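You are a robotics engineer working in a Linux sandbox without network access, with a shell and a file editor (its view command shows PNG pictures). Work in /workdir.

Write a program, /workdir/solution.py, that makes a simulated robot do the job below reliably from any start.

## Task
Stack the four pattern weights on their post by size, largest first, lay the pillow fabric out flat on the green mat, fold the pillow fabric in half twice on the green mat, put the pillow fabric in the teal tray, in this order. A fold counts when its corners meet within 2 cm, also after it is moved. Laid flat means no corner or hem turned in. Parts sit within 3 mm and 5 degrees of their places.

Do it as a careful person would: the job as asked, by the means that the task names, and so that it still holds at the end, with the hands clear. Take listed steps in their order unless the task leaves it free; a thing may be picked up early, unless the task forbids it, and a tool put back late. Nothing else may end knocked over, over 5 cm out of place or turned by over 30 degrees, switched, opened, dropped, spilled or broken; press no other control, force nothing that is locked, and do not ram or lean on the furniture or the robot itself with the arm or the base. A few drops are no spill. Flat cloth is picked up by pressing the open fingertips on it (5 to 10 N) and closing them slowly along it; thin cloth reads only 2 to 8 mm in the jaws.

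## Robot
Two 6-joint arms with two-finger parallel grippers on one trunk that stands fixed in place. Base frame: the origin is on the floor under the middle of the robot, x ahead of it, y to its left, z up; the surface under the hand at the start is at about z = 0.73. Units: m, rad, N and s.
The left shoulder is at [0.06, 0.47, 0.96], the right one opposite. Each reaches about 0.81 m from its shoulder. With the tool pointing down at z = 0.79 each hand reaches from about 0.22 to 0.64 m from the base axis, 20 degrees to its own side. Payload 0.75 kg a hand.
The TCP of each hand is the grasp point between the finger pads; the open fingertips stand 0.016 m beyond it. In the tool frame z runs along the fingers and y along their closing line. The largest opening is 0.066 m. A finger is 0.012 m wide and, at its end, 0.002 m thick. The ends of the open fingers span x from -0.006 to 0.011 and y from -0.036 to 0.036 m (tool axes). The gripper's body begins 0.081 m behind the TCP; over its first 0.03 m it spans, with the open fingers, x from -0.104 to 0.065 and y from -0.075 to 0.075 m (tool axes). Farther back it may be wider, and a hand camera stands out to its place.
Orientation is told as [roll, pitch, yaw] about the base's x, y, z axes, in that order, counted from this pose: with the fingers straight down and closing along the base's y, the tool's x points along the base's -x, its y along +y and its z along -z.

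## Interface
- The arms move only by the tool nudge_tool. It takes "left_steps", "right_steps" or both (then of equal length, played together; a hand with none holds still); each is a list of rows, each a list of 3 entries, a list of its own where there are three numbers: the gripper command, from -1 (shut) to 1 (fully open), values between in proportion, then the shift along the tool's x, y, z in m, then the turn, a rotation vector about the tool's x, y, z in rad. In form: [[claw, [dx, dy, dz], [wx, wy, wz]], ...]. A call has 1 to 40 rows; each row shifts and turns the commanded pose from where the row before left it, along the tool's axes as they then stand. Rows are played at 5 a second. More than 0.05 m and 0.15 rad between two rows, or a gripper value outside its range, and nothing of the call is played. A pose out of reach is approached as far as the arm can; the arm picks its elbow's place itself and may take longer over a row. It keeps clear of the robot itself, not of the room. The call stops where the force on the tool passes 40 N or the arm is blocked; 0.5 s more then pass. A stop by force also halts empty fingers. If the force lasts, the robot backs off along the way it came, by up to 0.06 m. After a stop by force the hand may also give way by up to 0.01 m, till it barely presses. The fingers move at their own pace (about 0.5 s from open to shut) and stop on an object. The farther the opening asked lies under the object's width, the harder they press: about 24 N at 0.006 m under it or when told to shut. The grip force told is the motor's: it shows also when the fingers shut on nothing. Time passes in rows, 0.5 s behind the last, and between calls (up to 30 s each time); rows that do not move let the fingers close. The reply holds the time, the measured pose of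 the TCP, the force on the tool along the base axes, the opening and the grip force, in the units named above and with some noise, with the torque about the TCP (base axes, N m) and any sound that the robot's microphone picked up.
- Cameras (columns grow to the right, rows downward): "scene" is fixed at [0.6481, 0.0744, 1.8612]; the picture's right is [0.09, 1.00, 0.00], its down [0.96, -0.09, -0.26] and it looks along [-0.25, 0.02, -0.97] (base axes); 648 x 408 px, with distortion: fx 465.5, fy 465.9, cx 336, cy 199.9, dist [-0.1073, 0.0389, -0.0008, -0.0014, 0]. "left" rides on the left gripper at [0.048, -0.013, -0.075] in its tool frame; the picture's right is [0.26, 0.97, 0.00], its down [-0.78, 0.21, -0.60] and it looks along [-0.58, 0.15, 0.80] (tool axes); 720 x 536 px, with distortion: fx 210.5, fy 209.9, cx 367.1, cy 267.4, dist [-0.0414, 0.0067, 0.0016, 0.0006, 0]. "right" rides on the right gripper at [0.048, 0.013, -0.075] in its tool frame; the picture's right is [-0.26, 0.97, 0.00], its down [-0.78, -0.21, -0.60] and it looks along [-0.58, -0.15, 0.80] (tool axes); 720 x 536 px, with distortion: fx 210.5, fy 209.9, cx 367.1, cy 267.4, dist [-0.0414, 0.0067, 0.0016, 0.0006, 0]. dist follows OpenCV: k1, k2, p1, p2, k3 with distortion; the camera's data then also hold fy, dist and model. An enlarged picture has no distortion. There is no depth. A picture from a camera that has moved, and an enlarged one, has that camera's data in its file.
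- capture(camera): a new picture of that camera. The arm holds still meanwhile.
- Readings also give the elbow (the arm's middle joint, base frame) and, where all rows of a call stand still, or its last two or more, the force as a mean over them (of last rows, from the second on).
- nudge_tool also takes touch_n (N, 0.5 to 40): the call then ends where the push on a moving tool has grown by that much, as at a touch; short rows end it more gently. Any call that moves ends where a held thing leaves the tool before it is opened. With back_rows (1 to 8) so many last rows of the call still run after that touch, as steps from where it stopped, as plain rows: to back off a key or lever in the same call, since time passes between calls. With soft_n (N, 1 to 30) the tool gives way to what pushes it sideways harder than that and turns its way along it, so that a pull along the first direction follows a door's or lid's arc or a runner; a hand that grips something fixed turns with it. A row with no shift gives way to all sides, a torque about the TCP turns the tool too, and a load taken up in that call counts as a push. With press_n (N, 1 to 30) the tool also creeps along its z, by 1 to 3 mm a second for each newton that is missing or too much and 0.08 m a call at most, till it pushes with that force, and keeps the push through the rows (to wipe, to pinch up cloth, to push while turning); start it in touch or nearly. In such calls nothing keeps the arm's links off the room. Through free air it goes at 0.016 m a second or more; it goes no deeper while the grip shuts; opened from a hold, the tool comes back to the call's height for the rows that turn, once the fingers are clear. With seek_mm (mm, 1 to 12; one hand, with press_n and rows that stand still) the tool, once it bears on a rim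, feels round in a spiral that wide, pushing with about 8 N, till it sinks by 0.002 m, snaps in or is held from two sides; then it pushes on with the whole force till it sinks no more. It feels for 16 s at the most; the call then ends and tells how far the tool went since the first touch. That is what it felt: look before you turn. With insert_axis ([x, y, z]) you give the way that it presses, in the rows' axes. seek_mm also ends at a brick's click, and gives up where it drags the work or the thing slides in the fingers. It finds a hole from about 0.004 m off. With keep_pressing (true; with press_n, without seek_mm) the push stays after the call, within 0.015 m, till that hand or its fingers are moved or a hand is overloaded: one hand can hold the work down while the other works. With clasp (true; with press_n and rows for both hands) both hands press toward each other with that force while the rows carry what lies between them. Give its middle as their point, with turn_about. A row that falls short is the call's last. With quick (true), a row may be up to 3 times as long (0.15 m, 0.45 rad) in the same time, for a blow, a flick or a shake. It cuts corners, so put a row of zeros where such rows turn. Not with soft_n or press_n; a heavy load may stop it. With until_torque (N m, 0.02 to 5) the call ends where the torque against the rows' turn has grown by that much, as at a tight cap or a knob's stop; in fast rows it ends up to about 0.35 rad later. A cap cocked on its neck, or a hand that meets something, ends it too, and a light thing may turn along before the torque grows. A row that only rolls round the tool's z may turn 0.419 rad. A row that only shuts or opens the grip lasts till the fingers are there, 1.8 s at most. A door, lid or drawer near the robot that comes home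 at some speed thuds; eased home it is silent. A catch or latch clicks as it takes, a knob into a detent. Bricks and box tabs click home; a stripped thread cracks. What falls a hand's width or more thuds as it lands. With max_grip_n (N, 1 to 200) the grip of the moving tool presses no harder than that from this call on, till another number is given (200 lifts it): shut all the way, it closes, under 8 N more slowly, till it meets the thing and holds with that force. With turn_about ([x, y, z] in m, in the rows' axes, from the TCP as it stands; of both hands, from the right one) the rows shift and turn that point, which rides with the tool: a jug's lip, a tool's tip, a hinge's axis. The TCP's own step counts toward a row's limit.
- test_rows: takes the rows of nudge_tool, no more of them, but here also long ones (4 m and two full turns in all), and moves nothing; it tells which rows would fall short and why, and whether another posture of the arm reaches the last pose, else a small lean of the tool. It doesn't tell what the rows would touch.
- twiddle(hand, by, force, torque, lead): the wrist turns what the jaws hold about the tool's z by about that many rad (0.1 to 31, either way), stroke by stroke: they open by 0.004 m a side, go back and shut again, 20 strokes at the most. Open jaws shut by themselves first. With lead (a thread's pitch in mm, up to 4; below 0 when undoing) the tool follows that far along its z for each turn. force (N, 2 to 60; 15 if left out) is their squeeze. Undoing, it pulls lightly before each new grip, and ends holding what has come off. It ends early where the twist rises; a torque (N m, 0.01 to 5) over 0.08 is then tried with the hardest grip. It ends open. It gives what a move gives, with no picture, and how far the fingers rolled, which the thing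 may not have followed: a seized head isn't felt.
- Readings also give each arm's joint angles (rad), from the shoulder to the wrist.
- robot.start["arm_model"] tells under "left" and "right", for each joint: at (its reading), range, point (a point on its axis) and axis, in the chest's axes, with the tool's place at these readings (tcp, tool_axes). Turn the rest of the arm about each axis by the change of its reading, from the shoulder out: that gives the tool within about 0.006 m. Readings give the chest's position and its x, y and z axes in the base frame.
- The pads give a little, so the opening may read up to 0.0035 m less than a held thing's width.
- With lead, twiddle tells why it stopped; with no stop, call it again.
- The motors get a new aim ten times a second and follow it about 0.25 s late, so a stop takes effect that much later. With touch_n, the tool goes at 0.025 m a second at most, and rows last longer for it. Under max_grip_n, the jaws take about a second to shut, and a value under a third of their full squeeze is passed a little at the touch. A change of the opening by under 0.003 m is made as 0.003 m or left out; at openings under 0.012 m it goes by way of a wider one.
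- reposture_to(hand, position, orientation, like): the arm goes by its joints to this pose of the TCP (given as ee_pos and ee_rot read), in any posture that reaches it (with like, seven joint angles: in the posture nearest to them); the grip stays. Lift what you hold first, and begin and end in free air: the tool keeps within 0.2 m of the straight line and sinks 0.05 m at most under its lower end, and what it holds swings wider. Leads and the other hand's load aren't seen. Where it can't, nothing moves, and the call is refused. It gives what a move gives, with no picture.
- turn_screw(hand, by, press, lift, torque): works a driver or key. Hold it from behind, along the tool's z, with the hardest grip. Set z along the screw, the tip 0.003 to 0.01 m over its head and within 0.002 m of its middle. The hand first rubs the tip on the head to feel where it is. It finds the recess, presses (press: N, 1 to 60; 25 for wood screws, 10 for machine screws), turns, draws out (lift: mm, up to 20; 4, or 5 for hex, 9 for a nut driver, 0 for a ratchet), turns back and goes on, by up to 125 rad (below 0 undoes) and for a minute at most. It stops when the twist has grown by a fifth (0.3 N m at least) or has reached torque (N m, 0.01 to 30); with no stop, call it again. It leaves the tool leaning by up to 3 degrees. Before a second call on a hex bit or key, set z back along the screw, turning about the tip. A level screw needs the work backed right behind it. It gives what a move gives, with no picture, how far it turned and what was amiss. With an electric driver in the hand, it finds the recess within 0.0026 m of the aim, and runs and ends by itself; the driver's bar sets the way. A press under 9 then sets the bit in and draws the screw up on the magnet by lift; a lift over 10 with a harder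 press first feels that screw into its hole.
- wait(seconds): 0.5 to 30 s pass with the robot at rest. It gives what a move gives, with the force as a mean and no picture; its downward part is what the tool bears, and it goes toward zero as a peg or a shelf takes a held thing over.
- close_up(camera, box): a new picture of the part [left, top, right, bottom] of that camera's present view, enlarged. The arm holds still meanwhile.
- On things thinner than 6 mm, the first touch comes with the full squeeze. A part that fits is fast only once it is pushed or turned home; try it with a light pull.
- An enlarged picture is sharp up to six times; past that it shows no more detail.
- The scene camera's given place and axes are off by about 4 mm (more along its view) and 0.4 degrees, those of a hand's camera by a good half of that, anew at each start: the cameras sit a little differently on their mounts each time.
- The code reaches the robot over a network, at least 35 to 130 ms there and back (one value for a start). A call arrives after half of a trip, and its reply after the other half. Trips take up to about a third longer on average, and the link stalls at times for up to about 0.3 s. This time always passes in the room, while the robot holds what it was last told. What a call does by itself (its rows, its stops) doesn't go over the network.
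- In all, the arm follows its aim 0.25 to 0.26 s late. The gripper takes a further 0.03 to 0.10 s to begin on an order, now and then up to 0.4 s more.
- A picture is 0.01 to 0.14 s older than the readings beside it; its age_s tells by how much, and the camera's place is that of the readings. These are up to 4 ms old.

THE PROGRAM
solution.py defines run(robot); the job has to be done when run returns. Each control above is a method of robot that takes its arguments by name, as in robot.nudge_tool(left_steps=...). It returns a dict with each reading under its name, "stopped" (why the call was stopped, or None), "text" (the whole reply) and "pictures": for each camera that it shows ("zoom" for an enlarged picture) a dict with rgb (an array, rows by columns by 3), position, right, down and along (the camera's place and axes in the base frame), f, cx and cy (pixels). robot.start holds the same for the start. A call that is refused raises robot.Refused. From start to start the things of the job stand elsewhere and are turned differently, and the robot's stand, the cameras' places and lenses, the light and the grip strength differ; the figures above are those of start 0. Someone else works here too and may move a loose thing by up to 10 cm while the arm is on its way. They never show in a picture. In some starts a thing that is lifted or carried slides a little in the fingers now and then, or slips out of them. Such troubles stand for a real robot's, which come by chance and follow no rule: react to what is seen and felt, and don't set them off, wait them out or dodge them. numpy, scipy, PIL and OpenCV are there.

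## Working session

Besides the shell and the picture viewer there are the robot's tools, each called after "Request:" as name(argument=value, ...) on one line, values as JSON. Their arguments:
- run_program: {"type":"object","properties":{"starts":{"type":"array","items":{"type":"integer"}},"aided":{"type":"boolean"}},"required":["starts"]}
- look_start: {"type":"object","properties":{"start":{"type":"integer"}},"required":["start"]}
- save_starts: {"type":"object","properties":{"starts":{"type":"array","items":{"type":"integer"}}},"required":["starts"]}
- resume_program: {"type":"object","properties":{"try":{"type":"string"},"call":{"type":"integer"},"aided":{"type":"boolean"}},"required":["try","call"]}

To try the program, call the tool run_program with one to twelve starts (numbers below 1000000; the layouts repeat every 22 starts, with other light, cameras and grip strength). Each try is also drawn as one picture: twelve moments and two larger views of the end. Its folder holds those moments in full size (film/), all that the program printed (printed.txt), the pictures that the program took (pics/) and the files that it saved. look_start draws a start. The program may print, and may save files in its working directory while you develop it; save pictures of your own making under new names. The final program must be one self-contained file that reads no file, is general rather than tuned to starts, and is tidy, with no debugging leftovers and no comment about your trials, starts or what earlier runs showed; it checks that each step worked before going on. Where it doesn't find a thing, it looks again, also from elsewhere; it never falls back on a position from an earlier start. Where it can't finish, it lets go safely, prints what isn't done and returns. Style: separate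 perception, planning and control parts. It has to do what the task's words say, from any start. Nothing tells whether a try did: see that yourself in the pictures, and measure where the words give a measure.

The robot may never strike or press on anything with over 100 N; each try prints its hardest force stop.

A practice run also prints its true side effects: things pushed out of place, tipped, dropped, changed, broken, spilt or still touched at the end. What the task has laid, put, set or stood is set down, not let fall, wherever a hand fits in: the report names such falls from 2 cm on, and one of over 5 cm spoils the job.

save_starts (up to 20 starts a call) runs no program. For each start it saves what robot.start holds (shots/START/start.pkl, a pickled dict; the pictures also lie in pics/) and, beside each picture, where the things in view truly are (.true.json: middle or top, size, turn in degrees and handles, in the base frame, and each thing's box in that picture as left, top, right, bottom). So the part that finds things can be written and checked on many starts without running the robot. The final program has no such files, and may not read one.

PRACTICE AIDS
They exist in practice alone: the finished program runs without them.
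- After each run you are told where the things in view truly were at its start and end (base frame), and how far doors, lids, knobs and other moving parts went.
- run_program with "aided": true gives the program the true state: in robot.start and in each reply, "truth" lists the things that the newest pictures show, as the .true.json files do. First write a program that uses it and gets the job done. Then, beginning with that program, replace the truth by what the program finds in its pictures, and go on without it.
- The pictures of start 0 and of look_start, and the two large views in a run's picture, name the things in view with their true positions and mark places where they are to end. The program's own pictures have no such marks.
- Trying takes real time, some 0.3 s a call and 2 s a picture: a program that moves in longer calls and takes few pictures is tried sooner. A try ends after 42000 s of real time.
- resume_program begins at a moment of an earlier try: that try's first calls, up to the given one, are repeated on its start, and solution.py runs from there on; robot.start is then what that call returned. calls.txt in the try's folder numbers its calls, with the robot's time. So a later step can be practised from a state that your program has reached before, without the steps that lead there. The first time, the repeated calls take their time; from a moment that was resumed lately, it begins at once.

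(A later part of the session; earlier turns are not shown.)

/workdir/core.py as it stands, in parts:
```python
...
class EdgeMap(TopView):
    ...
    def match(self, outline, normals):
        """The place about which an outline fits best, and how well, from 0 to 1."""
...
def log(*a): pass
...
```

```bash
cd /workdir && cat dev.py; cat e38.py
```

```text
# ---------------------------------------------------------------- development hooks
import pickle, time, base64, zlib, traceback
np.set_printoptions(precision=4, suppress=True, linewidth=220)
_LOG = open('log.txt', 'w'); _VIEWS = []; _T0 = time.time()
def log(*a): print(f'[{Spy.n} {Spy.t:.0f}s {time.time()-_T0:.0f}r]', *a, file=_LOG, flush=True)
class Spy:
    n = 0; t = 0.; truth = {}; rig = None; states = {}
    def __init__(s, robot): s._r = robot; s.start = robot.start; s.Refused = robot.Refused; Spy.truth = {t['name']: t for t in robot.start.get('truth', [])}
    def __getattr__(s, name):
        def call(**kw):
            Spy.n += 1
            r = getattr(s._r, name)(**kw); Spy.t = r.get('t', Spy.t)
            Spy.truth.update({t['name']: t for t in r.get('truth', [])})
            extra = [l for l in r['text'].split('\n') if not l.startswith(('t:', 'left_', 'right_', 'chest', 'left joints', 'right joints', 'taken', 'stops so far')) and 'of its own' not in l]
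            if extra: log('   >>', name, extra)
            if Spy.rig is not None:
                d = {k: v for k, v in Spy.rig.__dict__.items() if k in ('command', 'aim', 'lead', 'jaws', 'reading', 'adrift')}
                if 't' in r: d['reading'] = r
                d['reading'] = {k: v for k, v in d['reading'].items() if k not in ('pictures', 'truth', 'text', 'arm_model')}
                d['command'] = {h: tuple(p) for h, p in d['command'].items()}
                Spy.states[Spy.n] = pickle.dumps(d)
            return r
        return call
def _spy_view(name):
    plain = getattr(Rig, name)
    def f(self, *a, **k):
        v = plain(self, *a, **k)
        _VIEWS.append(dict(n=Spy.n, kind=name, hand=a[0] if a and isinstance(a[0], str) else None, pose=tuple(v.pose), focal=v.focal, centre=v.centre, distortion=v.distortion,
                           png=cv2.imencode('.jpg', v.rgb, [cv2.IMWRITE_JPEG_QUALITY, 96, cv2.IMWRITE_JPEG_SAMPLING_FACTOR, cv2.IMWRITE_JPEG_SAMPLING_FACTOR_444])[1], tips={h: tuple(self.tip(h)) for h in HANDS}, opening={h: self.opening(h) for h in HANDS}, truth=dict(Spy.truth)))
        return v
    setattr(Rig, name, f)
_spy_view('hand_view'); _spy_view('scene_view')
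_plain_init = Rig.__init__
def _init(self, robot): _plain_init(self, robot); Spy.rig = self
Rig.__init__ = _init
def where(rig, *hands):
    for h in hands or HANDS:
        t, g = rig.tip(h), rig.goal(h)
        log('  ', h, t.point, 'err', (1000 * (t.point - g.point)).round(1), np.degrees(turn_vector(t.axes @ g.axes.T)).round(1), 'F', rig.reading[h + '_wrist_force'], 'o', rig.opening(h), 'q', rig.angles(h).round(2))
def fab():
    f = Spy.truth.get('pillow fabric')
    if f: log('   fabric', f['own_corners'], 'open', f['lies_open'], 'top', f['top_z'], {k: v for k, v in f.items() if k not in ('name', 'corners', 'own_corners', 'lies_open', 'top_z', 'centre')}); return np.array(f['own_corners'])
def off_truth(name, p):
    name = {0.058: 'large', 0.05: 'medium', 0.042: 'small', 0.034: 'tiny'}[name] + ' pattern weight' if not isinstance(name, str) else {'basket': 'remnant basket', 'weight tray': 'pattern weight tray'}.get(name, name)
    if name in Spy.truth and 'off' in KEEP: return 'off', (1000 * (p - KEEP['off'][:2] - Spy.truth[name]['centre'][:2])).round(1).tolist(), Spy.truth[name]['centre'][2]
KEEP = {}
def restore(robot):
    D = pickle.loads(zlib.decompress(base64.b64decode(STATE)))
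    key = lambda r: np.r_[r['t'], r['left_ee_pos'], r['right_ee_pos']]
    d = min(D, key=lambda d: np.abs(key(pickle.loads(d['state'])['reading']) - key(robot.start)).sum()); Spy.which = D.index(d) if 0 else [x is d for x in D].index(True)
    log('resumed', d['name'], d['n'], key(pickle.loads(d['state'])['reading']) - key(robot.start))
    real = robot.start; robot.start = d['start']
    for p in robot.start['pictures'].values(): p['rgb'] = np.zeros(p['rgb'], np.uint8)
    rig = Rig(robot); rig.__dict__.update(pickle.loads(d['state'])); rig.command = {h: Pose(*p) for h, p in rig.command.items()}
    for h in HANDS: rig.arms[h].errors = d['errors'][h]
    rig.gains = d.get('gains', rig.gains)
    rig.scene.pose = Pose(*d['scene']); Spy.n = d['n']; KEEP.update(d['keep'])
    return rig, Rectangle(*KEEP['mat'])
def run(robot):
    spy = Spy(robot)
    try: main(spy)
    except BaseException: log(traceback.format_exc()); print(traceback.format_exc()[-600:])
    rig = Spy.rig; st = dict(spy.start); st['pictures'] = {c: {**p, 'rgb': p['rgb'].shape} for c, p in st['pictures'].items()}
    pickle.dump(dict(start=st, states=Spy.states, errors={h: rig.arms[h].errors for h in HANDS}, scene=tuple(rig.scene.pose), gains=rig.gains, keep=KEEP), open('state.pkl', 'wb'))
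    pickle.dump(_VIEWS, open('views.pkl', 'wb')); log('end')
FOCALS=[465,328,323,335,377,316,358,452,301,287,336,358,420,373,321,294,409,330,454,510,494,323]
def variant(rig, starts):
    return int(np.argmin([abs(FOCALS[s] + 0.5 - rig.scene.focal[0]) for s in starts]))
def true_obstacles():
    out = []; off = KEEP['off'][:2]
    for name, size, h in (('teal tray', None, 0.04), ('remnant basket', None, 0.06), ('pattern weight tray', None, 0.012), ('weight post', 0.088, 0.012), ('weight post', 0.05, 0.084)):
        t = Spy.truth.get(name)
        if t: out.append(Obstacle(Rectangle.around(Rectangle(np.array(t['centre'][:2]) + off, np.array([size, size] if size else t['size'][:2]), 0 if size else np.radians(t['yaw'])).corners), h))
        else: log('no truth of', name)
    return out
def gaps():
    if not Spy.truth: return
    C = np.array(Spy.truth['pillow fabric']['own_corners']); D = 1000 * length(C[:, None] - C[None]); log('   GAPS', [int(D[a, b]) for a, b in ((0, 1), (1, 2), (2, 3), (3, 0), (0, 2), (1, 3))])

def held_corners(rig):
    if not Spy.truth: return ''
    C=np.array(Spy.truth['pillow fabric']['own_corners'])+KEEP['off']
    return ' '.join(f"{h[0]}{np.argmin(d)}:{1000*d.min():.0f}" for h in HANDS for d in [length(C-rig.tip(h).point)])
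def tip_error(rig,h,tip):
    if not Spy.truth: return tip
    C=np.array(Spy.truth['pillow fabric']['own_corners'])+KEEP['off']; k=np.argmin(C[:,2]); top=rig.tip(OTHER[h]).point
    return str((1000*(top[2]-C[:,2])).round().astype(int).tolist()).replace(' ','')+('None' if tip is None else str((1000*(tip-C[k])@turn(bearing(rig.arms[h].outward(top))*UP)).round().astype(int).tolist()).replace(' ',''))
def which_corner(tip):
    if not Spy.truth: return ''
    d=length(TC()-tip.place); return f'c{np.argmin(d)}:{1000*d.min():.0f}'
def TC(): return np.array(Spy.truth['pillow fabric']['own_corners'])[:,:2]+KEEP['off'][:2]
def cg(tag=''):
    if not Spy.truth: return
    C=np.array(Spy.truth['pillow fabric']['own_corners']); C=1000*(C-[0,0,.73]); D=length(C[:,None]-C[None])
    if D.max()>200: out=pairs()
    else: out=[int(D.max())]+(C-[*C[:,:2].mean(0),0]).round().astype(int).tolist()
    log('NOTE',tag+str(out).replace(' ',''))
def mark():
    if Spy.truth: C=np.array(Spy.truth['pillow fabric']['own_corners']); k=sorted(np.argsort(C[:,2])[:2],key=lambda i:C[i,1]); KEEP['mark']=(k,C[k,:2])
def moved():
    if Spy.truth: k,B=KEEP['mark']; log('NOTE mv'+str((1000*(np.array(Spy.truth['pillow fabric']['own_corners'])[k,:2]-B)).round().astype(int).tolist()).replace(' ',''))
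def top_error(place):
    if not Spy.truth: return ''
    C=np.array(Spy.truth['pillow fabric']['own_corners'])+KEEP['off']; k=np.argmax(C[:,2]-(length(C[:,:2]-place)>0.06))
    return str((1000*(place-C[k,:2])).round().astype(int).tolist()).replace(' ','')
def resumed(robot):
    rig,mat=restore(robot); table=Table(mat); view=rig.scene_view()
    for name,t in (('teal tray','teal tray'),('basket','remnant basket'),('weight tray','pattern weight tray')):
        table.see_vessel(view,name,np.array(Spy.truth[t]['centre'][:2]) if t in Spy.truth else np.array([.65,.33]),0.1)
    survey(rig,table); return rig,table
def polar(tag):
    f=Spy.truth['pillow fabric']; C=1000*np.array(f['own_corners']); m=C[:,:2].mean(0); r=unit(m-1000*np.array(f['centre'][:2]))
    P=(C[:,:2]-m)@np.array([r,leftward(r)]).T; s=lambda v:str(v.round().astype(int).tolist()).replace(' ','')
    log('NOTE',tag,int(length(C[:,None]-C[None]).max()),'r'+s(P[:,0]),'t'+s(P[:,1]),'z'+s(C[:,2]-730))
def modes(tag):
    if not Spy.truth: return
    f=Spy.truth['pillow fabric']; C=1000*np.array(f['own_corners']); m=C[:,:2].mean(0); r=unit(m-1000*np.array(f['centre'][:2]))
    P=(C[:,:2]-m)@np.array([r,leftward(r)*KEEP.get('tsign',1)]).T; s=lambda v:str(v.round().astype(int).tolist()).replace(' ','')
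    M=np.array([[1,-1,-1,1],[-1,-1,1,1],[1,-1,1,-1]])/2   # half c0c3 - c1c2, inner - outer, skew
    log('NOTE',tag,int(length(C[:,None]-C[None]).max()),'r'+s(M@P[:,0])+'t'+s(M@P[:,1])+'z%d'%(C[:,2].max()-730))
def TC3(): return 1000*np.array(Spy.truth['pillow fabric']['own_corners'])
def ss(v): return str(np.round(v).astype(int).tolist()).replace(' ','')
def pairs(): C=TC3(); return ss(C[0]-C[1])+ss(C[3]-C[2])
P=dict(b1=0.002,t1=0.,bl=0.002,br=0.002,inset=0.025,lean=0.5,swing=0)
CHOICES={}
def draw(rig):
    rng=KEEP.setdefault('rng',np.random.default_rng(int(rig.scene.focal[0]*100)+KEEP.get('seed',0)))
    for k,v in CHOICES.items(): P[k]=v[rng.integers(len(v))]
    log('NOTE P',' '.join(f'{k}={P[k]}' for k in CHOICES))
def swing_test(rig,fold):
    g={h:rig.goal(h) for h in HANDS}
    if P['swing'] and fold is FIRST_FOLD and g['left'].point[2]>0.85:
        cg('pre'); rig.move({h:[raised(shifted(g[h],[d,0]),0.02) for d in [0,-0.092]*4] for h in HANDS},speed=0.24,rest=4); rig.move(g,speed=0.1,rest=3)
def true_slant():
    if not Spy.truth: return ''
    d=TC()[1]-TC()[3]; return np.sign(d[0]*d[1])
def halves():
    C=TC3(); j=int(np.argsort(length(C-C[0]))[1]); KEEP['H']=np.array([1 if i in (0,j) else -1 for i in range(4)]); KEEP['L']=np.array([1 if i in (0,4-j) else -1 for i in range(4)])
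    KEEP['L']*=1 if KEEP['L']@C[:,2]>0 else -1
def md(tag,r):
    """modes along r (from the crease to the ends) and t (from the first crease to the hems): half, outer-inner, skew"""
    C=TC3(); r=unit(np.array(r,float)); t=leftward(r); t=t*np.sign(t@(C[:,:2].mean(0)-1000*np.array(Spy.truth['pillow fabric']['centre'][:2])))
    H=KEEP['H']*(1 if KEEP['H']@C[:,2]>0 else -1); M=np.array([H,KEEP['L'],[1,-1,1,-1]])/2
    log('NOTE',tag,int(length(C[:,None]-C[None]).max()),'r'+ss(M@C[:,:2]@r)+'t'+ss(M@C[:,:2]@t)+'z'+ss(C[:,2]-730))
def two(tag):
    if not Spy.truth: return
    C=TC3(); j=np.argsort(length(C-C[0]))[1]; k,l=[i for i in (1,2,3) if i!=j]; log('NOTE',tag,f'0-{j}'+ss(C[0]-C[j])+f'{k}-{l}'+ss(C[k]-C[l]))

def relate():
    if not Spy.truth: return
    C=TC3(); k=np.argsort(C[:,0]); mv=sorted(k[:2],key=lambda i:C[i,2]); low=mv[0]; st=sorted(k[2:],key=lambda i:abs(i-low)==2)
    KEEP['rel']=[(st[1],st[0]),(mv[1],st[0]),(mv[0],st[0])]; log('NOTE near',ss(C[mv[0]]-C[mv[1]]))
def shot(rig,h):
    if not Spy.truth: return
    rig.hand_view(h); C=TC3(); log('NOTE',*[ss(C[a]-C[b]) for a,b in KEEP['rel'][1:]])

def note_gap(corner,Q):
    loc=lambda q:1000*np.r_[corner.axes@(q[:2]-Q[1,:2]),q[2]-TABLE_Z]; wide=lambda C:round(1000*length(C[:,None]-C[None]).max())
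    if Spy.truth: C=TC3()/1000+KEEP['off']; log('NOTE gap',wide(Q),ss(loc(Q[0])),'true',wide(C),ss([loc(c) for c in C]))
    else: log('NOTE gap',wide(Q),ss([loc(c) for c in Q]))

def true_rise(tip):
    if not Spy.truth: return ''
    k=np.argmin(length(TC()-tip.place)); return f'c{k}z{TC3()[k,2]-730:.0f}'
def main(robot):
    rig=Rig(robot); table=Table(calibrate(rig)); KEEP.update(limit=V.get('limit',300),again=V.get('again',0),seed=V.get('seed',0)); CHOICES.update(V.get('choices',{})); P.update(V.get('P',{}))
    try:
        if V.get('weights'):
            stack_weights(rig,table); Q=np.array(Spy.truth['weight post']['centre'])
            log('NOTE W',[ss(1000*(np.array(Spy.truth[n+' pattern weight']['centre'])-[*Q[:2],0.73])) for n in ('large','medium','small','tiny')])
        put_fabric_away(rig,table,[]); log('NOTE DONE',round(Spy.t))
    except StepFailed as e: log('NOTE FAILED',e)
```

```bash
cd /workdir && cat > tmp/sd.py <<'EOF'
import sys,re,glob,os
for p in range(int(sys.argv[1]),int(sys.argv[2])+1):
  for d in sorted(glob.glob(f'/workdir/runs/{p:03d}_start*')):
    if not os.path.exists(d+'/log.txt'): continue
    k=0; cur=None; inF2=False
    for l in open(d+'/log.txt'):
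        m=re.match(r'\[(\d+) (\d+)s \d+r\] (.*)',l)
        if not m: continue
        n,t,s=int(m[1]),int(m[2]),m[3]
        if s.startswith('NOTE FLAT'):
            cur=[p,d.split('start')[1],n,'r%d'%k,(s.split()+['',''])[3]]; k+=1
        elif cur is None: continue
        elif re.match('NOTE (left|right) 0-',s): cur.append(s[5:])
        elif s.startswith('NOTE near'): inF2=True
        elif s.startswith('PINCHED') and inF2: a=s.split(); cur.append(a[1][0]+'%.1f'%(1000*float(a[2])))
        elif s.startswith('NOTE end'): inF2=False
        elif s.startswith('NOTE beyond'): cur.append(s.split()[3] if len(s.split())>3 else '')
        elif s.startswith(('NOTE MISHAP','NOTE DONE')):
            cur.append(s[5:45]); inF2=False
            if cur[3]!='r0' or cur[4]=='1.0': print(*cur)
            cur=None
EOF
python3 tmp/sd.py 125 164
```

```text
133 22 389 r1 1.0 right 0-3[8,7,-4]1-2[8,3,-1] r9.6 l3.4 r2.1 r2.6 DONE 706
149 43 322 r0 1.0 right 0-3[-10,2,0]1-2[-7,2,11] l3.8 r3.5 [-2,-2] MISHAP the fabric's corners do not meet
151 57 401 r1 -1.0 MISHAP the fabric's corners do not meet
151 58 470 r1 1.0 left 0-3[-15,-14,-7]1-2[-16,-1,-4] l2.3 r2.9 [[132,97],[-8,7],[-24,7],[42,15]] MISHAP the strip's end has fallen beyond
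151 58 761 r2 1.0 left 0-3[-22,1,-13]1-2[-10,-6,-3] l2.6 r3.5 [[7,8],[8,8],[-2,3],[2,8]] MISHAP the packet's corners do not lie o
151 59 563 r1 1.0 left 0-3[-12,-8,-3]1-2[-13,-2,0] l2.7 r9.0 r3.2 [[5,-3],[-4,1],[-16,1],[-3,-8]] MISHAP the strip's end has fallen beyond
151 60 529 r1 -1.0 right 0-3[9,-10,9]1-2[4,5,1] l1.7 r2.3 l1.5 l1.9 l1.1 l1.5 MISHAP the jaws get no clean hold of all
151 61 134 r0 1.0 left 0-3[8,-2,0]1-2[8,-1,1] l3.8 r4.0 [[-29,6],[-19,11],[1,-2],[-19,1]] MISHAP the strip's end has fallen beyond
151 61 411 r1 1.0 left 0-3[-16,-1,0]1-2[-6,-9,-9] l2.1 r3.6 l2.1 l2.1 l1.9 l2.1 MISHAP the jaws get no clean hold of all
151 62 512 r1 -1.0 right 0-3[22,4,6]1-2[9,1,0] l4.6 r2.3 [[-1,-1],[13,4],[19,3],[22,-4]] MISHAP a hand was stopped on its way
151 63 402 r1 -1.0 right 0-3[9,5,6]1-2[6,1,0] MISHAP a hand was stopped on its way
151 64 525 r1 1.0 left 0-3[-19,-2,-15]1-2[-13,-9,-1] l2.5 r4.2 [[0,-4],[-12,8],[-25,2],[-1,-4]] MISHAP the strip's end has fallen beyond
151 65 805 r0 1.0 left 0-3[7,1,4]1-2[13,-3,11] l2.7 r3.5 [[-30,9],[-12,14],[29,2],[-19,8]] MISHAP the strip's end has fallen beyond
151 65 1052 r1 1.0 left 0-3[27,13,-5]1-2[13,0,12] l2.6 r3.8 [[-28,16],[-17,14],[9,8],[2,25]] MISHAP the strip's end has fallen beyond
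151 66 709 r0 1.0 left 0-3[5,-2,1]1-2[9,2,-2] l2.3 r4.0 [[-32,10],[-17,9],[-1,3],[-25,6]] MISHAP the strip's end has fallen beyond
152 70 321 r0 1.0 left 0-3[28,12,5]1-2[11,-1,5] l3.9 r3.5 [[-2,8],[93,7],[82,0],[34,17]] MISHAP the packet's corners do not lie o
152 80 390 r0 1.0 left 0-3[12,-4,0]1-2[17,9,11] l2.4 r9.6 r2.4 [[-4,-1],[3,-11],[16,-7],[16,-8]] MISHAP the fabric's corners do not meet
154 168 467 r1 1.0 left 0-3[-5,-3,-4]1-2[-5,-4,0] l2.2 r4.6 [[22,0],[4,1],[-1,-2],[-2,5]] MISHAP the packet's corners do not lie o
154 174 498 r1 -1.0 right 0-3[24,-27,14]1-2[15,-8,0] l3.5 r2.4 [[2,-2],[15,-6],[39,-8],[28,22]] MISHAP the fabric's corners do not meet
154 92 511 r1 -1.0 right 0-3[28,-15,0]1-2[7,-4,1] l3.4 r2.2 [[0,-3],[13,2],[19,8],[28,14]] MISHAP the fabric's corners do not meet
154 92 896 r2 1.0 left 0-3[10,-3,0]1-2[12,-2,4] l2.5 r3.4 [[0,-1],[6,2],[19,-7],[10,-3]] DONE 1496
154 93 359 r0 1.0 left 0-3[9,3,0]1-2[12,-2,11] l2.4 r3.1 [[-11,5],[-10,10],[9,1],[2,4]] MISHAP the fabric's corners do not meet
154 93 1216 r1 1.0 left 0-3[8,0,3]1-2[13,4,13] l2.6 r3.6 [[-7,2],[7,17],[6,0],[2,2]] MISHAP the strip's end has fallen beyond
154 96 952 r1 1.0 left 0-3[-23,3,-18]1-2[-7,0,0] l3.3 r4.4 [[24,-7],[5,0],[-1,-1],[9,-3]] MISHAP the fabric's corners do not meet
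154 98 421 r1 -1.0 MISHAP the fabric's corners do not meet
154 98 853 r2 1.0 left 0-3[28,24,13]1-2[11,1,11] l2.1 r2.5 l3.2 r4.4 [[-2,1],[74,14],[93,5],[23,25]] MISHAP the packet's corners do not lie o
156 209 330 r1 1.0 left 0-3[6,3,0]1-2[7,0,6] l7.8 r3.5 [[-3,-2],[4,3],[20,2],[8,0]] MISHAP the packet's corners do not lie o
164 221 444 r1 -1.0 right 0-3[11,1,6]1-2[11,-7,0] l2.7 r2.9 l2.7 r2.3 [[1,-4],[19,-4],[23,-6],[13,-3]] MISHAP the fabric's corners have parted 
164 222 435 r1 -1.0 right 0-3[13,-3,-6]1-2[8,-4,0] l3.6 r2.6 [[-2,-2],[9,3],[22,0],[10,0]] MISHAP the fabric's corners do not meet
164 225 690 r1 1.0 left 0-3[-4,1,-1]1-2[-11,0,0] l9.3 r3.0 [[56,10],[10,-1],[-1,-3],[14,8]] MISHAP the packet's corners do not lie o
164 227 692 r1 1.0 left 0-3[-8,-2,-9]1-2[-9,-8,-4] l9.6 r4.8 [[25,10],[9,8],[1,0],[20,17]] MISHAP the packet's corners do not lie o
164 229 525 r1 1.0 MISHAP the fabric's corners do not meet
164 229 765 r2 -1.0 right 0-3[15,3,8]1-2[19,-17,-1] l2.5 r3.2 l2.9 r3.2 [[4,-2],[21,-16],[7,-3],[20,-6]] MISHAP the strip's end has fallen beyond
```

```bash
cd /workdir && sed -n 150,289p src/75_fabric.py
```

```text
def shed(rig, table, spot, hand):
    """Stand the held hem on end under the hand that has just taken it, so that a flap that lay over it slides off."""
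    carry(rig, table, {side: facing_of(rig.goal(side)) for side in HANDS},
          [{side: above(rig.goal(side).point, 0.14) for side in HANDS},
           {side: above(spot.place((-0.02, SIDE[side] * 0.06)), 0.55 if side == hand else 0.23) for side in HANDS}], rest=3)
    fab()  #dev


def unfurl(rig, table, spot, hand):
    """Open out the fabric that a hand holds by any point. The other hand takes the corner that hangs lowest,
    and one of them then takes the next corner. Till that gives them a long hem, they go on by turns."""
    grips = {}
    for _ in range(4):
        if Spy.t > KEEP.get('limit', 1e9): raise StepFailed('time')  #dev
        hang_from(rig, hand, np.array([0.44, 0.03 * SIDE[hand]]))
        chord, grips[OTHER[hand]] = take_hanging_corner(rig, OTHER[hand]), HANGING_GRIP
        keepers = [OTHER[hand], hand] if hand in grips else [OTHER[hand]]
        hand, corner = trail_next_corner(rig, table, spot, keepers, chord)
        if corner is None:
            hand = OTHER[hand]
            continue
        grips[hand] = take_tip(rig, table, hand, corner, hem_bite(hand, -1), np.array([1.0, -SIDE[hand]]))
        shed(rig, table, spot, hand)
        seen = lay_out(rig, table, spot, grips, -1, HEM_SPAN + 0.015)
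        if seen.is_spread():
            return
        if seen.depth(rig.goal(hand).point) < -0.09:
            hand = OTHER[hand]
        let_go(rig, [OTHER[hand]], 0.04)
        park(rig, [OTHER[hand]])
    raise Mishap("the fabric shows no long hem")


def trail_out(rig, table, spot, grips, way, stations):
    """Hang the fabric up by the long hem in the hands and lower it through stations."""
    carry(rig, table, {hand: facing_of(rig.goal(hand)) for hand in HANDS},
          [{hand: np.maximum(rig.goal(hand).point, above(rig.goal(hand).point, 0.14)) for hand in HANDS}])
    hold_out(rig, table, spot, grips, way, [(0.0, stations[0][1] - 0.005, 0.38), stations[0]])
    hold_out(rig, table, spot, grips, way, stations[1:])


def lay_out(rig, table, spot, grips, way, span=HEM_SPAN):
    """Lay the fabric on its spot by the long hem in the hands, going ahead (1) or back (-1), and let go
    if it has spread. Tells its silhouette before that."""
    trail_out(rig, table, spot, grips, way, [(way * (0.14 - short), span, height) for short, height in landing(0.3, 0.024)])
    seen = look_at_fabric(rig, table)
    log('NOTE dis', round(1000 * seen.disorder(-way)), *map(which_corner, seen.hem(-way).values()))  #dev
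    if seen.is_spread():
        unpinch(rig, table, grips, hem_corners(*spot.corners[list(Silhouette.HEMS[way])], way))
    return seen


def take_hem(rig, table, spot, seen, way):
    """Take the far (1) or the near (-1) hem by both its ends; tells the grips."""
    ahead, across = spot.axes.T
    grips = {}
    for hand, corner in seen.hem(way).items():
        grips[hand] = take_tip(rig, table, hand, corner, hem_bite(hand, way), -way * ahead - SIDE[hand] * across)
        if len(grips) == 1:
            rig.move({hand: shifted(rig.goal(hand), -0.03 * SIDE[hand] * across)})
    log('grips', grips)  #dev
    return grips


def flatten_corners(rig, table, seen):
    """Find the corners that stand up, and pinch their kinks the other way; tells whether there were any."""
    standing = []
    for hand, indices in zip(HANDS, ((0, 1), (2, 3))):
        travel(rig, {hand: plan_end_look(rig.arms[hand], seen, hand)}, FULL_OPENING, rest=1)
        for index in indices:
            corner = seen.corners()[index]
            view = rig.hand_view(hand, above(Rectangle(corner.place + 0.03 * corner.inward, np.full(2, 0.15), 0.0).corners))
            log('NOTE rise', index, round(1000 * corner_rise(view, rig.scene, seen, index)), true_rise(corner))  #dev
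            if corner_rise(view, rig.scene, seen, index) > 0.006:
                standing.append(index)
        park(rig, [hand])
    for index in standing:
        hand = HANDS[index < 2]
        path = plan_flattening(rig.arms[hand], table, seen, index)
        if path and travel(rig, {hand: path[0]}, KINK_SPAN):
            if rig.move({hand: path[:-1]}, speed=0.08) and press_down(rig, {hand: path[-1]}):
                for opening in (0.003, KINK_SPAN + 0.004):
                    rig.set_jaws({hand: opening}, rows=6)
            lift_off(rig, [hand])
            if Spy.truth: rig.hand_view(hand); log('NOTE ironed', index, true_rise(seen.corners()[index]))  #dev
    return bool(standing)


def smooth(rig, table, seen):
    """Rub turned-in corners open, stretch slack lines and flatten standing corners; tells the fabric's silhouette."""
    done, flattenings = [], 0
    while seen.is_spread():
        gaps(); log('NOTE', ''.join('xo'[int(o)] for o in seen.open_corners()), round(1000 * seen.deepest_dent()), round(1000 * table.mat.depth(seen.rim).min()))  #dev
        opened = seen.open_corners()
        slack = [line for line in (*seen.HEMS.values(), *seen.DIAGONALS)
                 if line not in done and seen.shortfall(line) > 0.012 and opened[list(line)].all()]
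        tucked = [index for index in range(4) if index not in done and not opened[index]]
        if seen.worst_shortfall() > 0.04 or opened.sum() < 2:
            break
        if tucked:
            done.append(tucked[0])
            plan = plan_rub(rig.arms, table, seen, tucked[0])
            log('NOTE rub', tucked[0], plan is not None)  #dev
            if plan:
                rub(rig, *plan)
        elif slack and opened.all():
            done.append(max(slack, key=seen.shortfall))
            log('NOTE stretch', *done[-1])  #dev
            stroke(rig, table, plan_stretch(seen, done[-1]))
        elif flattenings < 2 and flatten_corners(rig, table, seen):
            done, flattenings = [], flattenings + 1
        else:
            break
        seen = look_afresh(rig, table)
    return seen


def spread_out(rig, table, tried):
    """Get the fabric to lie flat on the mat, from whatever state it is in; tells its silhouette."""
    ways = []
    for _ in range(8):
        seen, spot = smooth(rig, table, look_afresh(rig, table)), plan_spot(table)
        if table.mat.depth(seen.rim).min() > -0.003 and seen.is_flat() and plan_crease_grips(rig.arms, table, seen):
            return seen
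        if Spy.t > KEEP.get('limit', 1e9): raise StepFailed('time')  #dev
        way = plan_relay(rig.arms, table, seen, ways)
        if way:
            log('NOTE relay', way)  #dev
            ways.append(way)
            if not lay_out(rig, table, spot, take_hem(rig, table, spot, seen, way), way).is_spread():
                raise Mishap("a corner has slipped out")
        else:
            hand, tip = plan_heap_grip(rig.arms, table, seen, tried)
            ways.clear()
            tried.append(tip.place)
            take_tip(rig, table, hand, tip, HEAP_BITE, tip.inward)
            unfurl(rig, table, spot, hand)
    raise Mishap("the fabric does not lie flat")
```

```bash
cd /workdir && cat tmp/f2.py; grep -E "NOTE|PINCHED" runs/164_start226/log.txt | cut -c1-170 | tail -42
```

```text
import sys,re; sys.path.insert(0,'/workdir')
from ld import *
ss=lambda v:'['+','.join(f'{x:3.0f}' for x in v)+']'
for r in sum((runs(p+'_*') for p in sys.argv[1:]),[]):
    L=open(f'runs/{r}/log.txt').read().splitlines()
    if not any('NOTE end' in l for l in L): continue
    V=views(r); off=state(r)['keep']['off']; num=lambda l:int(l[1:].split()[0])
    C=lambda v:1000*(np.array(v.truth['pillow fabric']['own_corners'])+off)
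    for l in L:
        if 'NOTE near' not in l: continue
        n=num(l); e=next((num(x) for x in L if 'NOTE end' in x and n<num(x)<n+60),None)
        if e is None: continue
        C0=C([v for v in V if v.n<=n][-1]); k=np.argsort(C0[:,0]); mv=sorted(k[:2],key=lambda i:C0[i,0]); c0,c3=mv; c1,c2=sorted(k[2:],key=lambda i:abs(i-c0)==2)
        pv=[v for v in V if n<v.n<e and v.hand]; sh=[v for v in V if e<v.n<e+8 and v.hand][:3]
        if len(sh)<3: continue
        h=sh[0].hand; a=unit(np.r_[(C0[c2]-C0[c3])[:2],0]); R=np.array([a,-SIDE[h]*np.r_[leftward(a[:2]),0],UP])
        g=[v for v in pv if v.hand==h][-1]; T=lambda v,hh=h:1000*v.tips[hh].point; F=C(sh[2]); S=C(sh[0])
        print(r[:3],r.split('start')[1],n,h[0],len(pv),'o',round(1e4*g.opening[h]),round(1e4*pv[-1].opening[OTHER[h]]),'pre3',ss(R@(C0[c3]-T(g)))[:8],'0',ss(R@(C0[c0]-T(g)))[:8],'held3',ss(R@(C(g)[c3]-T(g))),'0',ss(R@(C(g)[c0]-T(g))),'hand',ss(R@(T(sh[0])-S[c2])),'3',ss(R@(S[c3]-T(sh[0]))),'end3',ss(R@(F[c3]-F[c2])),'0',ss(R@(F[c0]-F[c2])),'1',ss(R@(F[c1]-F[c2]))[:8])
[451 672s 2177r] PINCHED left 0.0032
[452 672s 2178r] PINCHED right 0.0022
[456 676s 2201r] NOTE end [518,13]
[458 682s 2229r] NOTE [-33,-1,45] [-43,0,18]
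[460 684s 2243r] NOTE [-17,14,41] [-46,17,39]
[462 687s 2250r] NOTE [4,11,2] [-4,6,17]
[472 703s 2271r] NOTE FOLD[19,[7,-5,3],[1,6,3],[-6,2,15],[-3,-3,1]]
[472 703s 2271r] NOTE size [7,10] 1.04
[472 703s 2271r] NOTE beyond [[-1,11],[0,9],[1,8]] [[-1,7],[4,19],[12,15],[9,10]]
[483 721s 2303r] NOTE FOLD[18,[-7,-6,3],[6,-3,3],[2,6,14],[-2,3,1]]
[483 721s 2303r] NOTE size [8,10] 1.026
[487 728s 2307r] NOTE ruck 0.95 0.79
[487 728s 2307r] NOTE fit 0.95 [7.6 0.  0.2 0.2]
[487 728s 2307r] NOTE gap 23 [15,6,18] true 19 [[0,-3,3],[4,10,3],[13,5,14],[10,1,1]]
[498 743s 2344r] NOTE FOLD[17,[-6,-6,3],[6,-2,3],[2,4,15],[-3,4,1]]
[498 743s 2344r] NOTE size [7,11] 1.026
[502 750s 2348r] NOTE ruck 0.97 0.79
[502 750s 2348r] NOTE fit 0.97 [7.2 0.  0.2 0.2]
[502 750s 2348r] NOTE gap 20 [11,7,16] true 18 [[-1,-2,3],[4,10,3],[10,6,15],[10,1,1]]
[513 764s 2382r] NOTE FOLD[18,[-6,-6,2],[6,-2,3],[3,3,15],[-2,5,1]]
[513 764s 2382r] NOTE size [7,11] 1.026
[517 771s 2386r] NOTE ruck 0.97 0.8
[517 771s 2387r] NOTE fit 0.96 [7.2 0.  0.2 0.3]
[517 771s 2387r] NOTE gap 22 [12,7,19] true 18 [[0,-2,2],[4,10,3],[9,7,15],[11,1,1]]
[528 786s 2421r] NOTE FOLD[18,[-6,-6,2],[6,-2,3],[2,4,16],[-2,5,1]]
[528 786s 2421r] NOTE size [7,11] 1.024
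[532 793s 2425r] NOTE ruck 0.96 0.79
[532 793s 2425r] NOTE fit 0.97 [7.  0.1 0.2 0.1]
[532 793s 2425r] NOTE gap 19 [11,6,15] true 19 [[0,-2,2],[4,9,3],[10,6,16],[11,1,1]]
[542 807s 2475r] NOTE FOLD[12,[-6,-5,2],[6,-1,2],[3,-1,3],[-3,6,1]]
[542 807s 2475r] NOTE size [9,5] 1.015
[546 814s 2480r] NOTE ruck 0.97 0.8
[546 814s 2480r] NOTE fit 0.97 [ 6.1  0.   0.2 -0.5]
[546 814s 2480r] NOTE gap 10 [5,8,0] true 13 [[0,-2,2],[4,10,2],[4,7,3],[11,1,1]]
[552 827s 2520r] PINCHED left 0.0042
[561 840s 2586r] NOTE FOLD[11,[-4,-4,8],[6,1,7],[1,5,10],[-2,-1,5]]
[561 840s 2586r] NOTE size [7,6] 1.022
[561 840s 2586r] NOTE in 8
[565 847s 2590r] NOTE ruck 0.97 0.82
[565 847s 2590r] NOTE fit 0.97 [ 9.6  0.1  0.1 -0.3]
[565 847s 2590r] NOTE gap 12 [10,4,8] true 11 [[1,-1,8],[6,9,7],[10,4,10],[4,1,5]]
[565 847s 2590r] NOTE DONE 847
```

```bash
cd /workdir && time python3 tmp/f2.py 153 154 155 156 164 2>&1 | cut -c1-220
```

```text
154 91 249 r 2 o 25 45 pre3 [-40,-22 0 [-50,-18 held3 [ -2, -7, 27] 0 [ -0,-15, -1] hand [-62, 22, 19] 3 [  7, -6, 27] end3 [  6,  4,  0] 0 [-30,  7, 17] 1 [ -9,  5
154 92 244 r 2 o 25 42 pre3 [-37,-17 0 [-44,-12 held3 [  0, -8,  3] 0 [ -2, -8, 13] hand [-61, 15, 20] 3 [  1, -7,  3] end3 [-21,  2, 15] 0 [-34, -5, 12] 1 [-12,  2
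154 92 541 r 2 o 22 34 pre3 [-36,-19 0 [-43,-15 held3 [ -1, -6, 24] 0 [  1, -4, -4] hand [-60, 12, 19] 3 [  7, -8, 22] end3 [-13,  4,  8] 0 [-28, 10, 21] 1 [-28, 15
154 92 926 l 2 o 25 34 pre3 [-33,-13 0 [-45,-15 held3 [  2,-10, 26] 0 [  1, -9, -2] hand [-59,  7, 18] 3 [  8,-13, 23] end3 [ -7,  3,  3] 0 [-24, -5, 20] 1 [-10, -3
154 93 389 l 2 o 24 31 pre3 [-37,-19 0 [-49,-21 held3 [  1, -8, 29] 0 [  0,-12, -1] hand [-68,  6, 21] 3 [ 11, -8, 25] end3 [ -2,  5,  1] 0 [-25, -5, 17] 1 [-14,  0
154 93 1249 l 2 o 26 36 pre3 [-33,-25 0 [-46,-21 held3 [  1,-15, 31] 0 [ -0,-13, -1] hand [-59, 19, 15] 3 [ 10,-14, 27] end3 [-22,  2,  0] 0 [-47,  8, 29] 1 [ -7,  2
154 94 263 r 2 o 22 38 pre3 [-39,-13 0 [-48,-10 held3 [ -3,  2, 31] 0 [ -1,-10, -1] hand [-59, 15, 12] 3 [  9,  2, 29] end3 [  6,  6, -1] 0 [-17,  5, 14] 1 [-11,  5
154 95 261 r 3 o 24 24 pre3 [-38,-10 0 [-47,-12 held3 [ -2,-12, 13] 0 [-38,  4, -5] hand [-54, 13, 19] 3 [  3,-13, 12] end3 [-10, -1, 11] 0 [-157, 56, 16] 1 [ -9, 10
154 96 307 r 4 o 44 22 pre3 [-40,-18 0 [-45,-13 held3 [ -3,-15,  4] 0 [ -1,-13, -1] hand [-55, 19, 20] 3 [ -3,-16,  6] end3 [-17, -6,  9] 0 [-29, -2, 12] 1 [ -4, 19
154 96 982 l 2 o 33 44 pre3 [-22,-13 0 [-45,-16 held3 [  2,-16, 31] 0 [ -1,-17,  6] hand [-60, 14, 19] 3 [ 12,-13, 30] end3 [-11, -2,  2] 0 [-31, -6, 15] 1 [ -7,  1
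154 98 886 l 4 o 32 44 pre3 [-22,-19 0 [-33,-17 held3 [  3, -9, 33] 0 [  1,-14,  1] hand [-67, -1, -1] 3 [ 14, -9, 33] end3 [-78, -2, 35] 0 [-95,-16,  5] 1 [-29, 20
154 99 266 r 2 o 29 32 pre3 [-38,-17 0 [-44,-14 held3 [  1,-16, 12] 0 [  1,-17,  3] hand [-59, 13, 19] 3 [  4,-16, 11] end3 [ -7, -4,  9] 0 [-28, -8, 14] 1 [-10,  5
154 168 232 r 2 o 27 37 pre3 [-38,-18 0 [-49,-14 held3 [ -3, -3, 30] 0 [ -1, -9, -2] hand [-56, 19, 20] 3 [  7, -4, 29] end3 [-117, 16,  9] 0 [-122, 13,  3] 1 [ -9,  7
154 168 497 l 2 o 22 46 pre3 [-41,-16 0 [-46,-12 held3 [ -1, -7, 16] 0 [ -1,-10,  4] hand [-63, 18, 21] 3 [  5, -7, 14] end3 [ -5,  7, 11] 0 [-26,  3,  9] 1 [ -5,  3
154 171 1173 r 2 o 24 48 pre3 [-25,-12 0 [-42,-17 held3 [  1, -6, 31] 0 [ -1,  2, 15] hand [-60, 12, 18] 3 [ 10, -7, 29] end3 [-17, -0,  4] 0 [-26,  1, 17] 1 [-43, 30
154 174 233 r 2 o 27 35 pre3 [-38,-14 0 [-46, -9 held3 [ -3, -4, 32] 0 [ -2,-12, -3] hand [-59, 15, 22] 3 [ 10, -6, 29] end3 [  3,  1,  2] 0 [-32, -3, 21] 1 [ -9,  5
154 174 528 r 2 o 24 35 pre3 [-30,-20 0 [-45,-12 held3 [ -2,-15, 27] 0 [ -1,-11, -2] hand [-54, 15,  7] 3 [  6,-18, 25] end3 [-15, -4,  7] 0 [-48, -4,  9] 1 [-25, 26
155 178 167 r 2 o 22 50 pre3 [-39,-13 0 [-49,-11 held3 [ -3,  0, 31] 0 [ -0,-12, -3] hand [-61, 23, 20] 3 [  7,  0, 30] end3 [  2, 11,  1] 0 [-54,  9,  7] 1 [-11,  5
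155 180 218 l 3 o 22 48 pre3 [-32,-18 0 [-42,-18 held3 [  2,-11, 29] 0 [ -1, -8, 21] hand [-60, 13, 18] 3 [ 11,-14, 25] end3 [  1,  9,  0] 0 [ -8,  2,  5] 1 [-11, -3
155 181 282 r 2 o 24 32 pre3 [-32,-16 0 [-44,-14 held3 [ -4,  7, 23] 0 [  0, -5, -2] hand [-58, 21, 20] 3 [  4,  7, 24] end3 [ -0, 22, 10] 0 [-15, 14, 17] 1 [-10,  5
155 186 222 r 2 o 24 37 pre3 [-29,-28 0 [-44,-15 held3 [  1,-16, 31] 0 [ -0,-13, 12] hand [-57, 23, 20] 3 [ 11,-19, 27] end3 [-81,  6, 17] 0 [-88, 19,  8] 1 [-14,  5
155 188 194 r 2 o 23 34 pre3 [-40,-16 0 [-49,-14 held3 [  1, -4, 28] 0 [ -0, -8, -3] hand [-56, 24, 20] 3 [  9, -4, 26] end3 [ -1, 12,  1] 0 [-18, 13, 19] 1 [-12,  2
155 189 148 r 2 o 29 38 pre3 [-41,-12 0 [-49, -8 held3 [ -3, -4, 27] 0 [ -1, -5, -3] hand [-58, 16, 17] 3 [  8, -5, 27] end3 [ -8,  9,  2] 0 [-21, 12, 13] 1 [ -7,  3
155 190 182 r 2 o 24 44 pre3 [-36,-13 0 [-46,-11 held3 [ -1,  7, 29] 0 [ -0,-10, -3] hand [-56, 24, 18] 3 [ 12,  6, 26] end3 [ -8, 20,  3] 0 [-39, 16, 25] 1 [ -7,  5
156 200 231 r 2 o 78 36 pre3 [-41,-13 0 [-48,-13 held3 [ -5, -6, 18] 0 [ -4, -2, -4] hand [-50, 17, 20] 3 [  2, -6, 18] end3 [-80,  8,  3] 0 [-100, 57, 18] 1 [ -7,  9
156 201 214 r 2 o 77 48 pre3 [-40,-15 0 [-47,-16 held3 [ -3, -9, -1] 0 [-32, -6, -0] hand [-63, 17, 18] 3 [ -3, -9, -0] end3 [-31,  7, 18] 0 [-151, 51, 11] 1 [ -7,  6
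156 203 147 r 2 o 24 51 pre3 [-36,-14 0 [-48,-13 held3 [  0, -5, 30] 0 [ -1,-14, -2] hand [-53, 18, 17] 3 [ 11, -5, 28] end3 [ -3,  8,  4] 0 [-29,  5, 24] 1 [-11,  6
156 204 294 r 4 o 31 41 pre3 [-35,-18 0 [-40,-14 held3 [ -2, -7, 22] 0 [ -2,-15,  6] hand [-58, 20, 13] 3 [  5, -6, 22] end3 [  4,  8,  3] 0 [ -4,  1, 18] 1 [ -6, 10
156 205 216 r 2 o 28 34 pre3 [-45,-15 0 [-56,-10 held3 [ -1,-12, 12] 0 [ -2,-17,  8] hand [-50, 18, 19] 3 [  2,-12, 11] end3 [-16,  4, 18] 0 [-22,  3, 33] 1 [ -6, 11
156 207 154 r 2 o 91 42 pre3 [-36,-12 0 [-45,-10 held3 [ -6,-12, 18] 0 [ -3, -9, -2] hand [-51, 16, 19] 3 [  0,-12, 20] end3 [ -9, -1,  7] 0 [-31, -1, 16] 1 [ -9,  5
156 208 306 r 2 o 23 38 pre3 [-37,-15 0 [-40,-16 held3 [ -2, -5, 30] 0 [  1,-14, -2] hand [-54, 16, 18] 3 [  6,-10, 28] end3 [-19,  0, 15] 0 [-39, -2, 20] 1 [ -8,  6
156 209 205 r 2 o 22 29 pre3 [-41,-13 0 [-47,-12 held3 [  2,-11, 27] 0 [  1,-15, -2] hand [-50, 16, 19] 3 [ 11,-11, 25] end3 [ -6, 18,  3] 0 [-27, 22, 20] 1 [ -7,  9
156 209 360 l 2 o 78 35 pre3 [-37,-18 0 [-44,-18 held3 [ -6, -2, 26] 0 [ -2,-12, -0] hand [-59, 18, 21] 3 [  4, -2, 26] end3 [ -6,  6,  5] 0 [-37,  6, 24] 1 [ -9,  2
156 210 203 r 2 o 26 46 pre3 [-38,-19 0 [-49,-17 held3 [ -0, -1, 28] 0 [ -0,-12, -4] hand [-53, 22, 19] 3 [  9, -2, 26] end3 [ 13, 10,  3] 0 [-20,  7, 19] 1 [ -7, 12
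156 211 157 r 2 o 27 42 pre3 [-39,-13 0 [-53,-11 held3 [ -2, -8, 32] 0 [ -2,-13, -1] hand [-56, 25, 21] 3 [  9, -9, 29] end3 [ -5,  6,  3] 0 [-27,  7, 20] 1 [-13,  1
164 220 170 r 5 o 30 47 pre3 [-38,-12 0 [-48,-11 held3 [-60, 48, -6] 0 [-85, 60, -9] hand [-38, 39, 22] 3 [-39, 61,-14] end3 [-90,107,  7] 0 [-104,131, 10] 1 [  3, 22
164 221 180 r 2 o 30 44 pre3 [-38,-15 0 [-49,-11 held3 [  0, -9, 30] 0 [ -2,-12, -1] hand [-49, 26, 18] 3 [  9, -9, 26] end3 [ -9, 14,  7] 0 [-32, 13, 19] 1 [ -3,  6
164 221 474 r 4 o 23 27 pre3 [-33,-25 0 [-44,-18 held3 [  0, -9, -0] 0 [  1,-11,-12] hand [-45, 17, 12] 3 [ -1, -9, -1] end3 [-25,  4,  7] 0 [-36, -0, 15] 1 [-11, -1
164 222 465 r 2 o 26 36 pre3 [-39,-20 0 [-47,-16 held3 [ -3,-12, 25] 0 [ -1,-12, -1] hand [-50, 16, 16] 3 [  5,-11, 24] end3 [-11,  6, 14] 0 [-45,  7, 19] 1 [-13,  3
164 223 645 r 5 o 28 24 pre3 [-37,-19 0 [-48,-16 held3 [ -3,-11, 26] 0 [ -2,-17,  4] hand [-47, 13,  3] 3 [  5,-13, 24] end3 [-13, -1, -2] 0 [-20, -6,  0] 1 [ -8, -1
164 224 180 r 2 o 26 44 pre3 [-38,-18 0 [-49,-16 held3 [ -0, -1, 31] 0 [ -0,-10, -3] hand [-52, 20, 19] 3 [  7, -1, 30] end3 [  1, 18,  1] 0 [-21,  9, 11] 1 [-10,  5
164 225 156 r 2 o 30 48 pre3 [-37,-15 0 [-45,-13 held3 [  1, -1, 31] 0 [ -0,-10,  5] hand [-54, 20, 21] 3 [ 12, -2, 27] end3 [  0,  3,  1] 0 [-15,  4,  3] 1 [ -7,  8
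164 225 720 l 2 o 93 30 pre3 [-43,-16 0 [-47,-17 held3 [ -5,-10, 14] 0 [-15, -1, -7] hand [-50, 13, 18] 3 [ -1,-10, 14] end3 [-22, 13, 23] 0 [-58, 10, 12] 1 [-10,  1
164 226 446 r 2 o 22 32 pre3 [-32,-21 0 [-47,-18 held3 [  1, -6, 29] 0 [  1, -8, -1] hand [-52,  9, 14] 3 [ 10, -9, 25] end3 [ -5, 12, -2] 0 [-13,  7, 13] 1 [ -9,  1
164 227 330 r 2 o 28 32 pre3 [-38,-16 0 [-49, -9 held3 [ -4, -8, 32] 0 [ -2,-13, -2] hand [-48, 15, 19] 3 [  8, -8, 30] end3 [  3, -5,  0] 0 [ -4,  0, 16] 1 [ -2,  9
164 227 725 l 2 o 96 48 pre3 [-38,-16 0 [-46,-14 held3 [ -6,-12, 11] 0 [ -2,-10,  4] hand [-55, 14, 15] 3 [ -1,-13, 12] end3 [-41,  8, 16] 0 [-30, 10, 12] 1 [ -8,  8
164 228 147 r 2 o 29 43 pre3 [-38,-15 0 [-46,-12 held3 [ -4, -5, 31] 0 [ -1,-11, -1] hand [-54, 20, 20] 3 [  6, -3, 30] end3 [  7,  8, -1] 0 [-35,  1, 18] 1 [ -6,  7
164 229 217 r 2 o 25 36 pre3 [-42,-18 0 [-51,-14 held3 [ -4, -4, 31] 0 [ -2,-12, -2] hand [-55, 21, 21] 3 [  7, -4, 29] end3 [  9, 14,  5] 0 [-16,  1, 13] 1 [ -8,  8
164 229 795 r 4 o 32 29 pre3 [-21,-31 0 [-40,-14 held3 [ -2,-19,  2] 0 [ -2,-14,  4] hand [-47, 17, 11] 3 [ -2,-17,  3] end3 [-26, -7,  9] 0 [-19,  1, 15] 1 [-15, -3
real	0m23.785s
user	0m20.099s
sys	0m1.895s
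```

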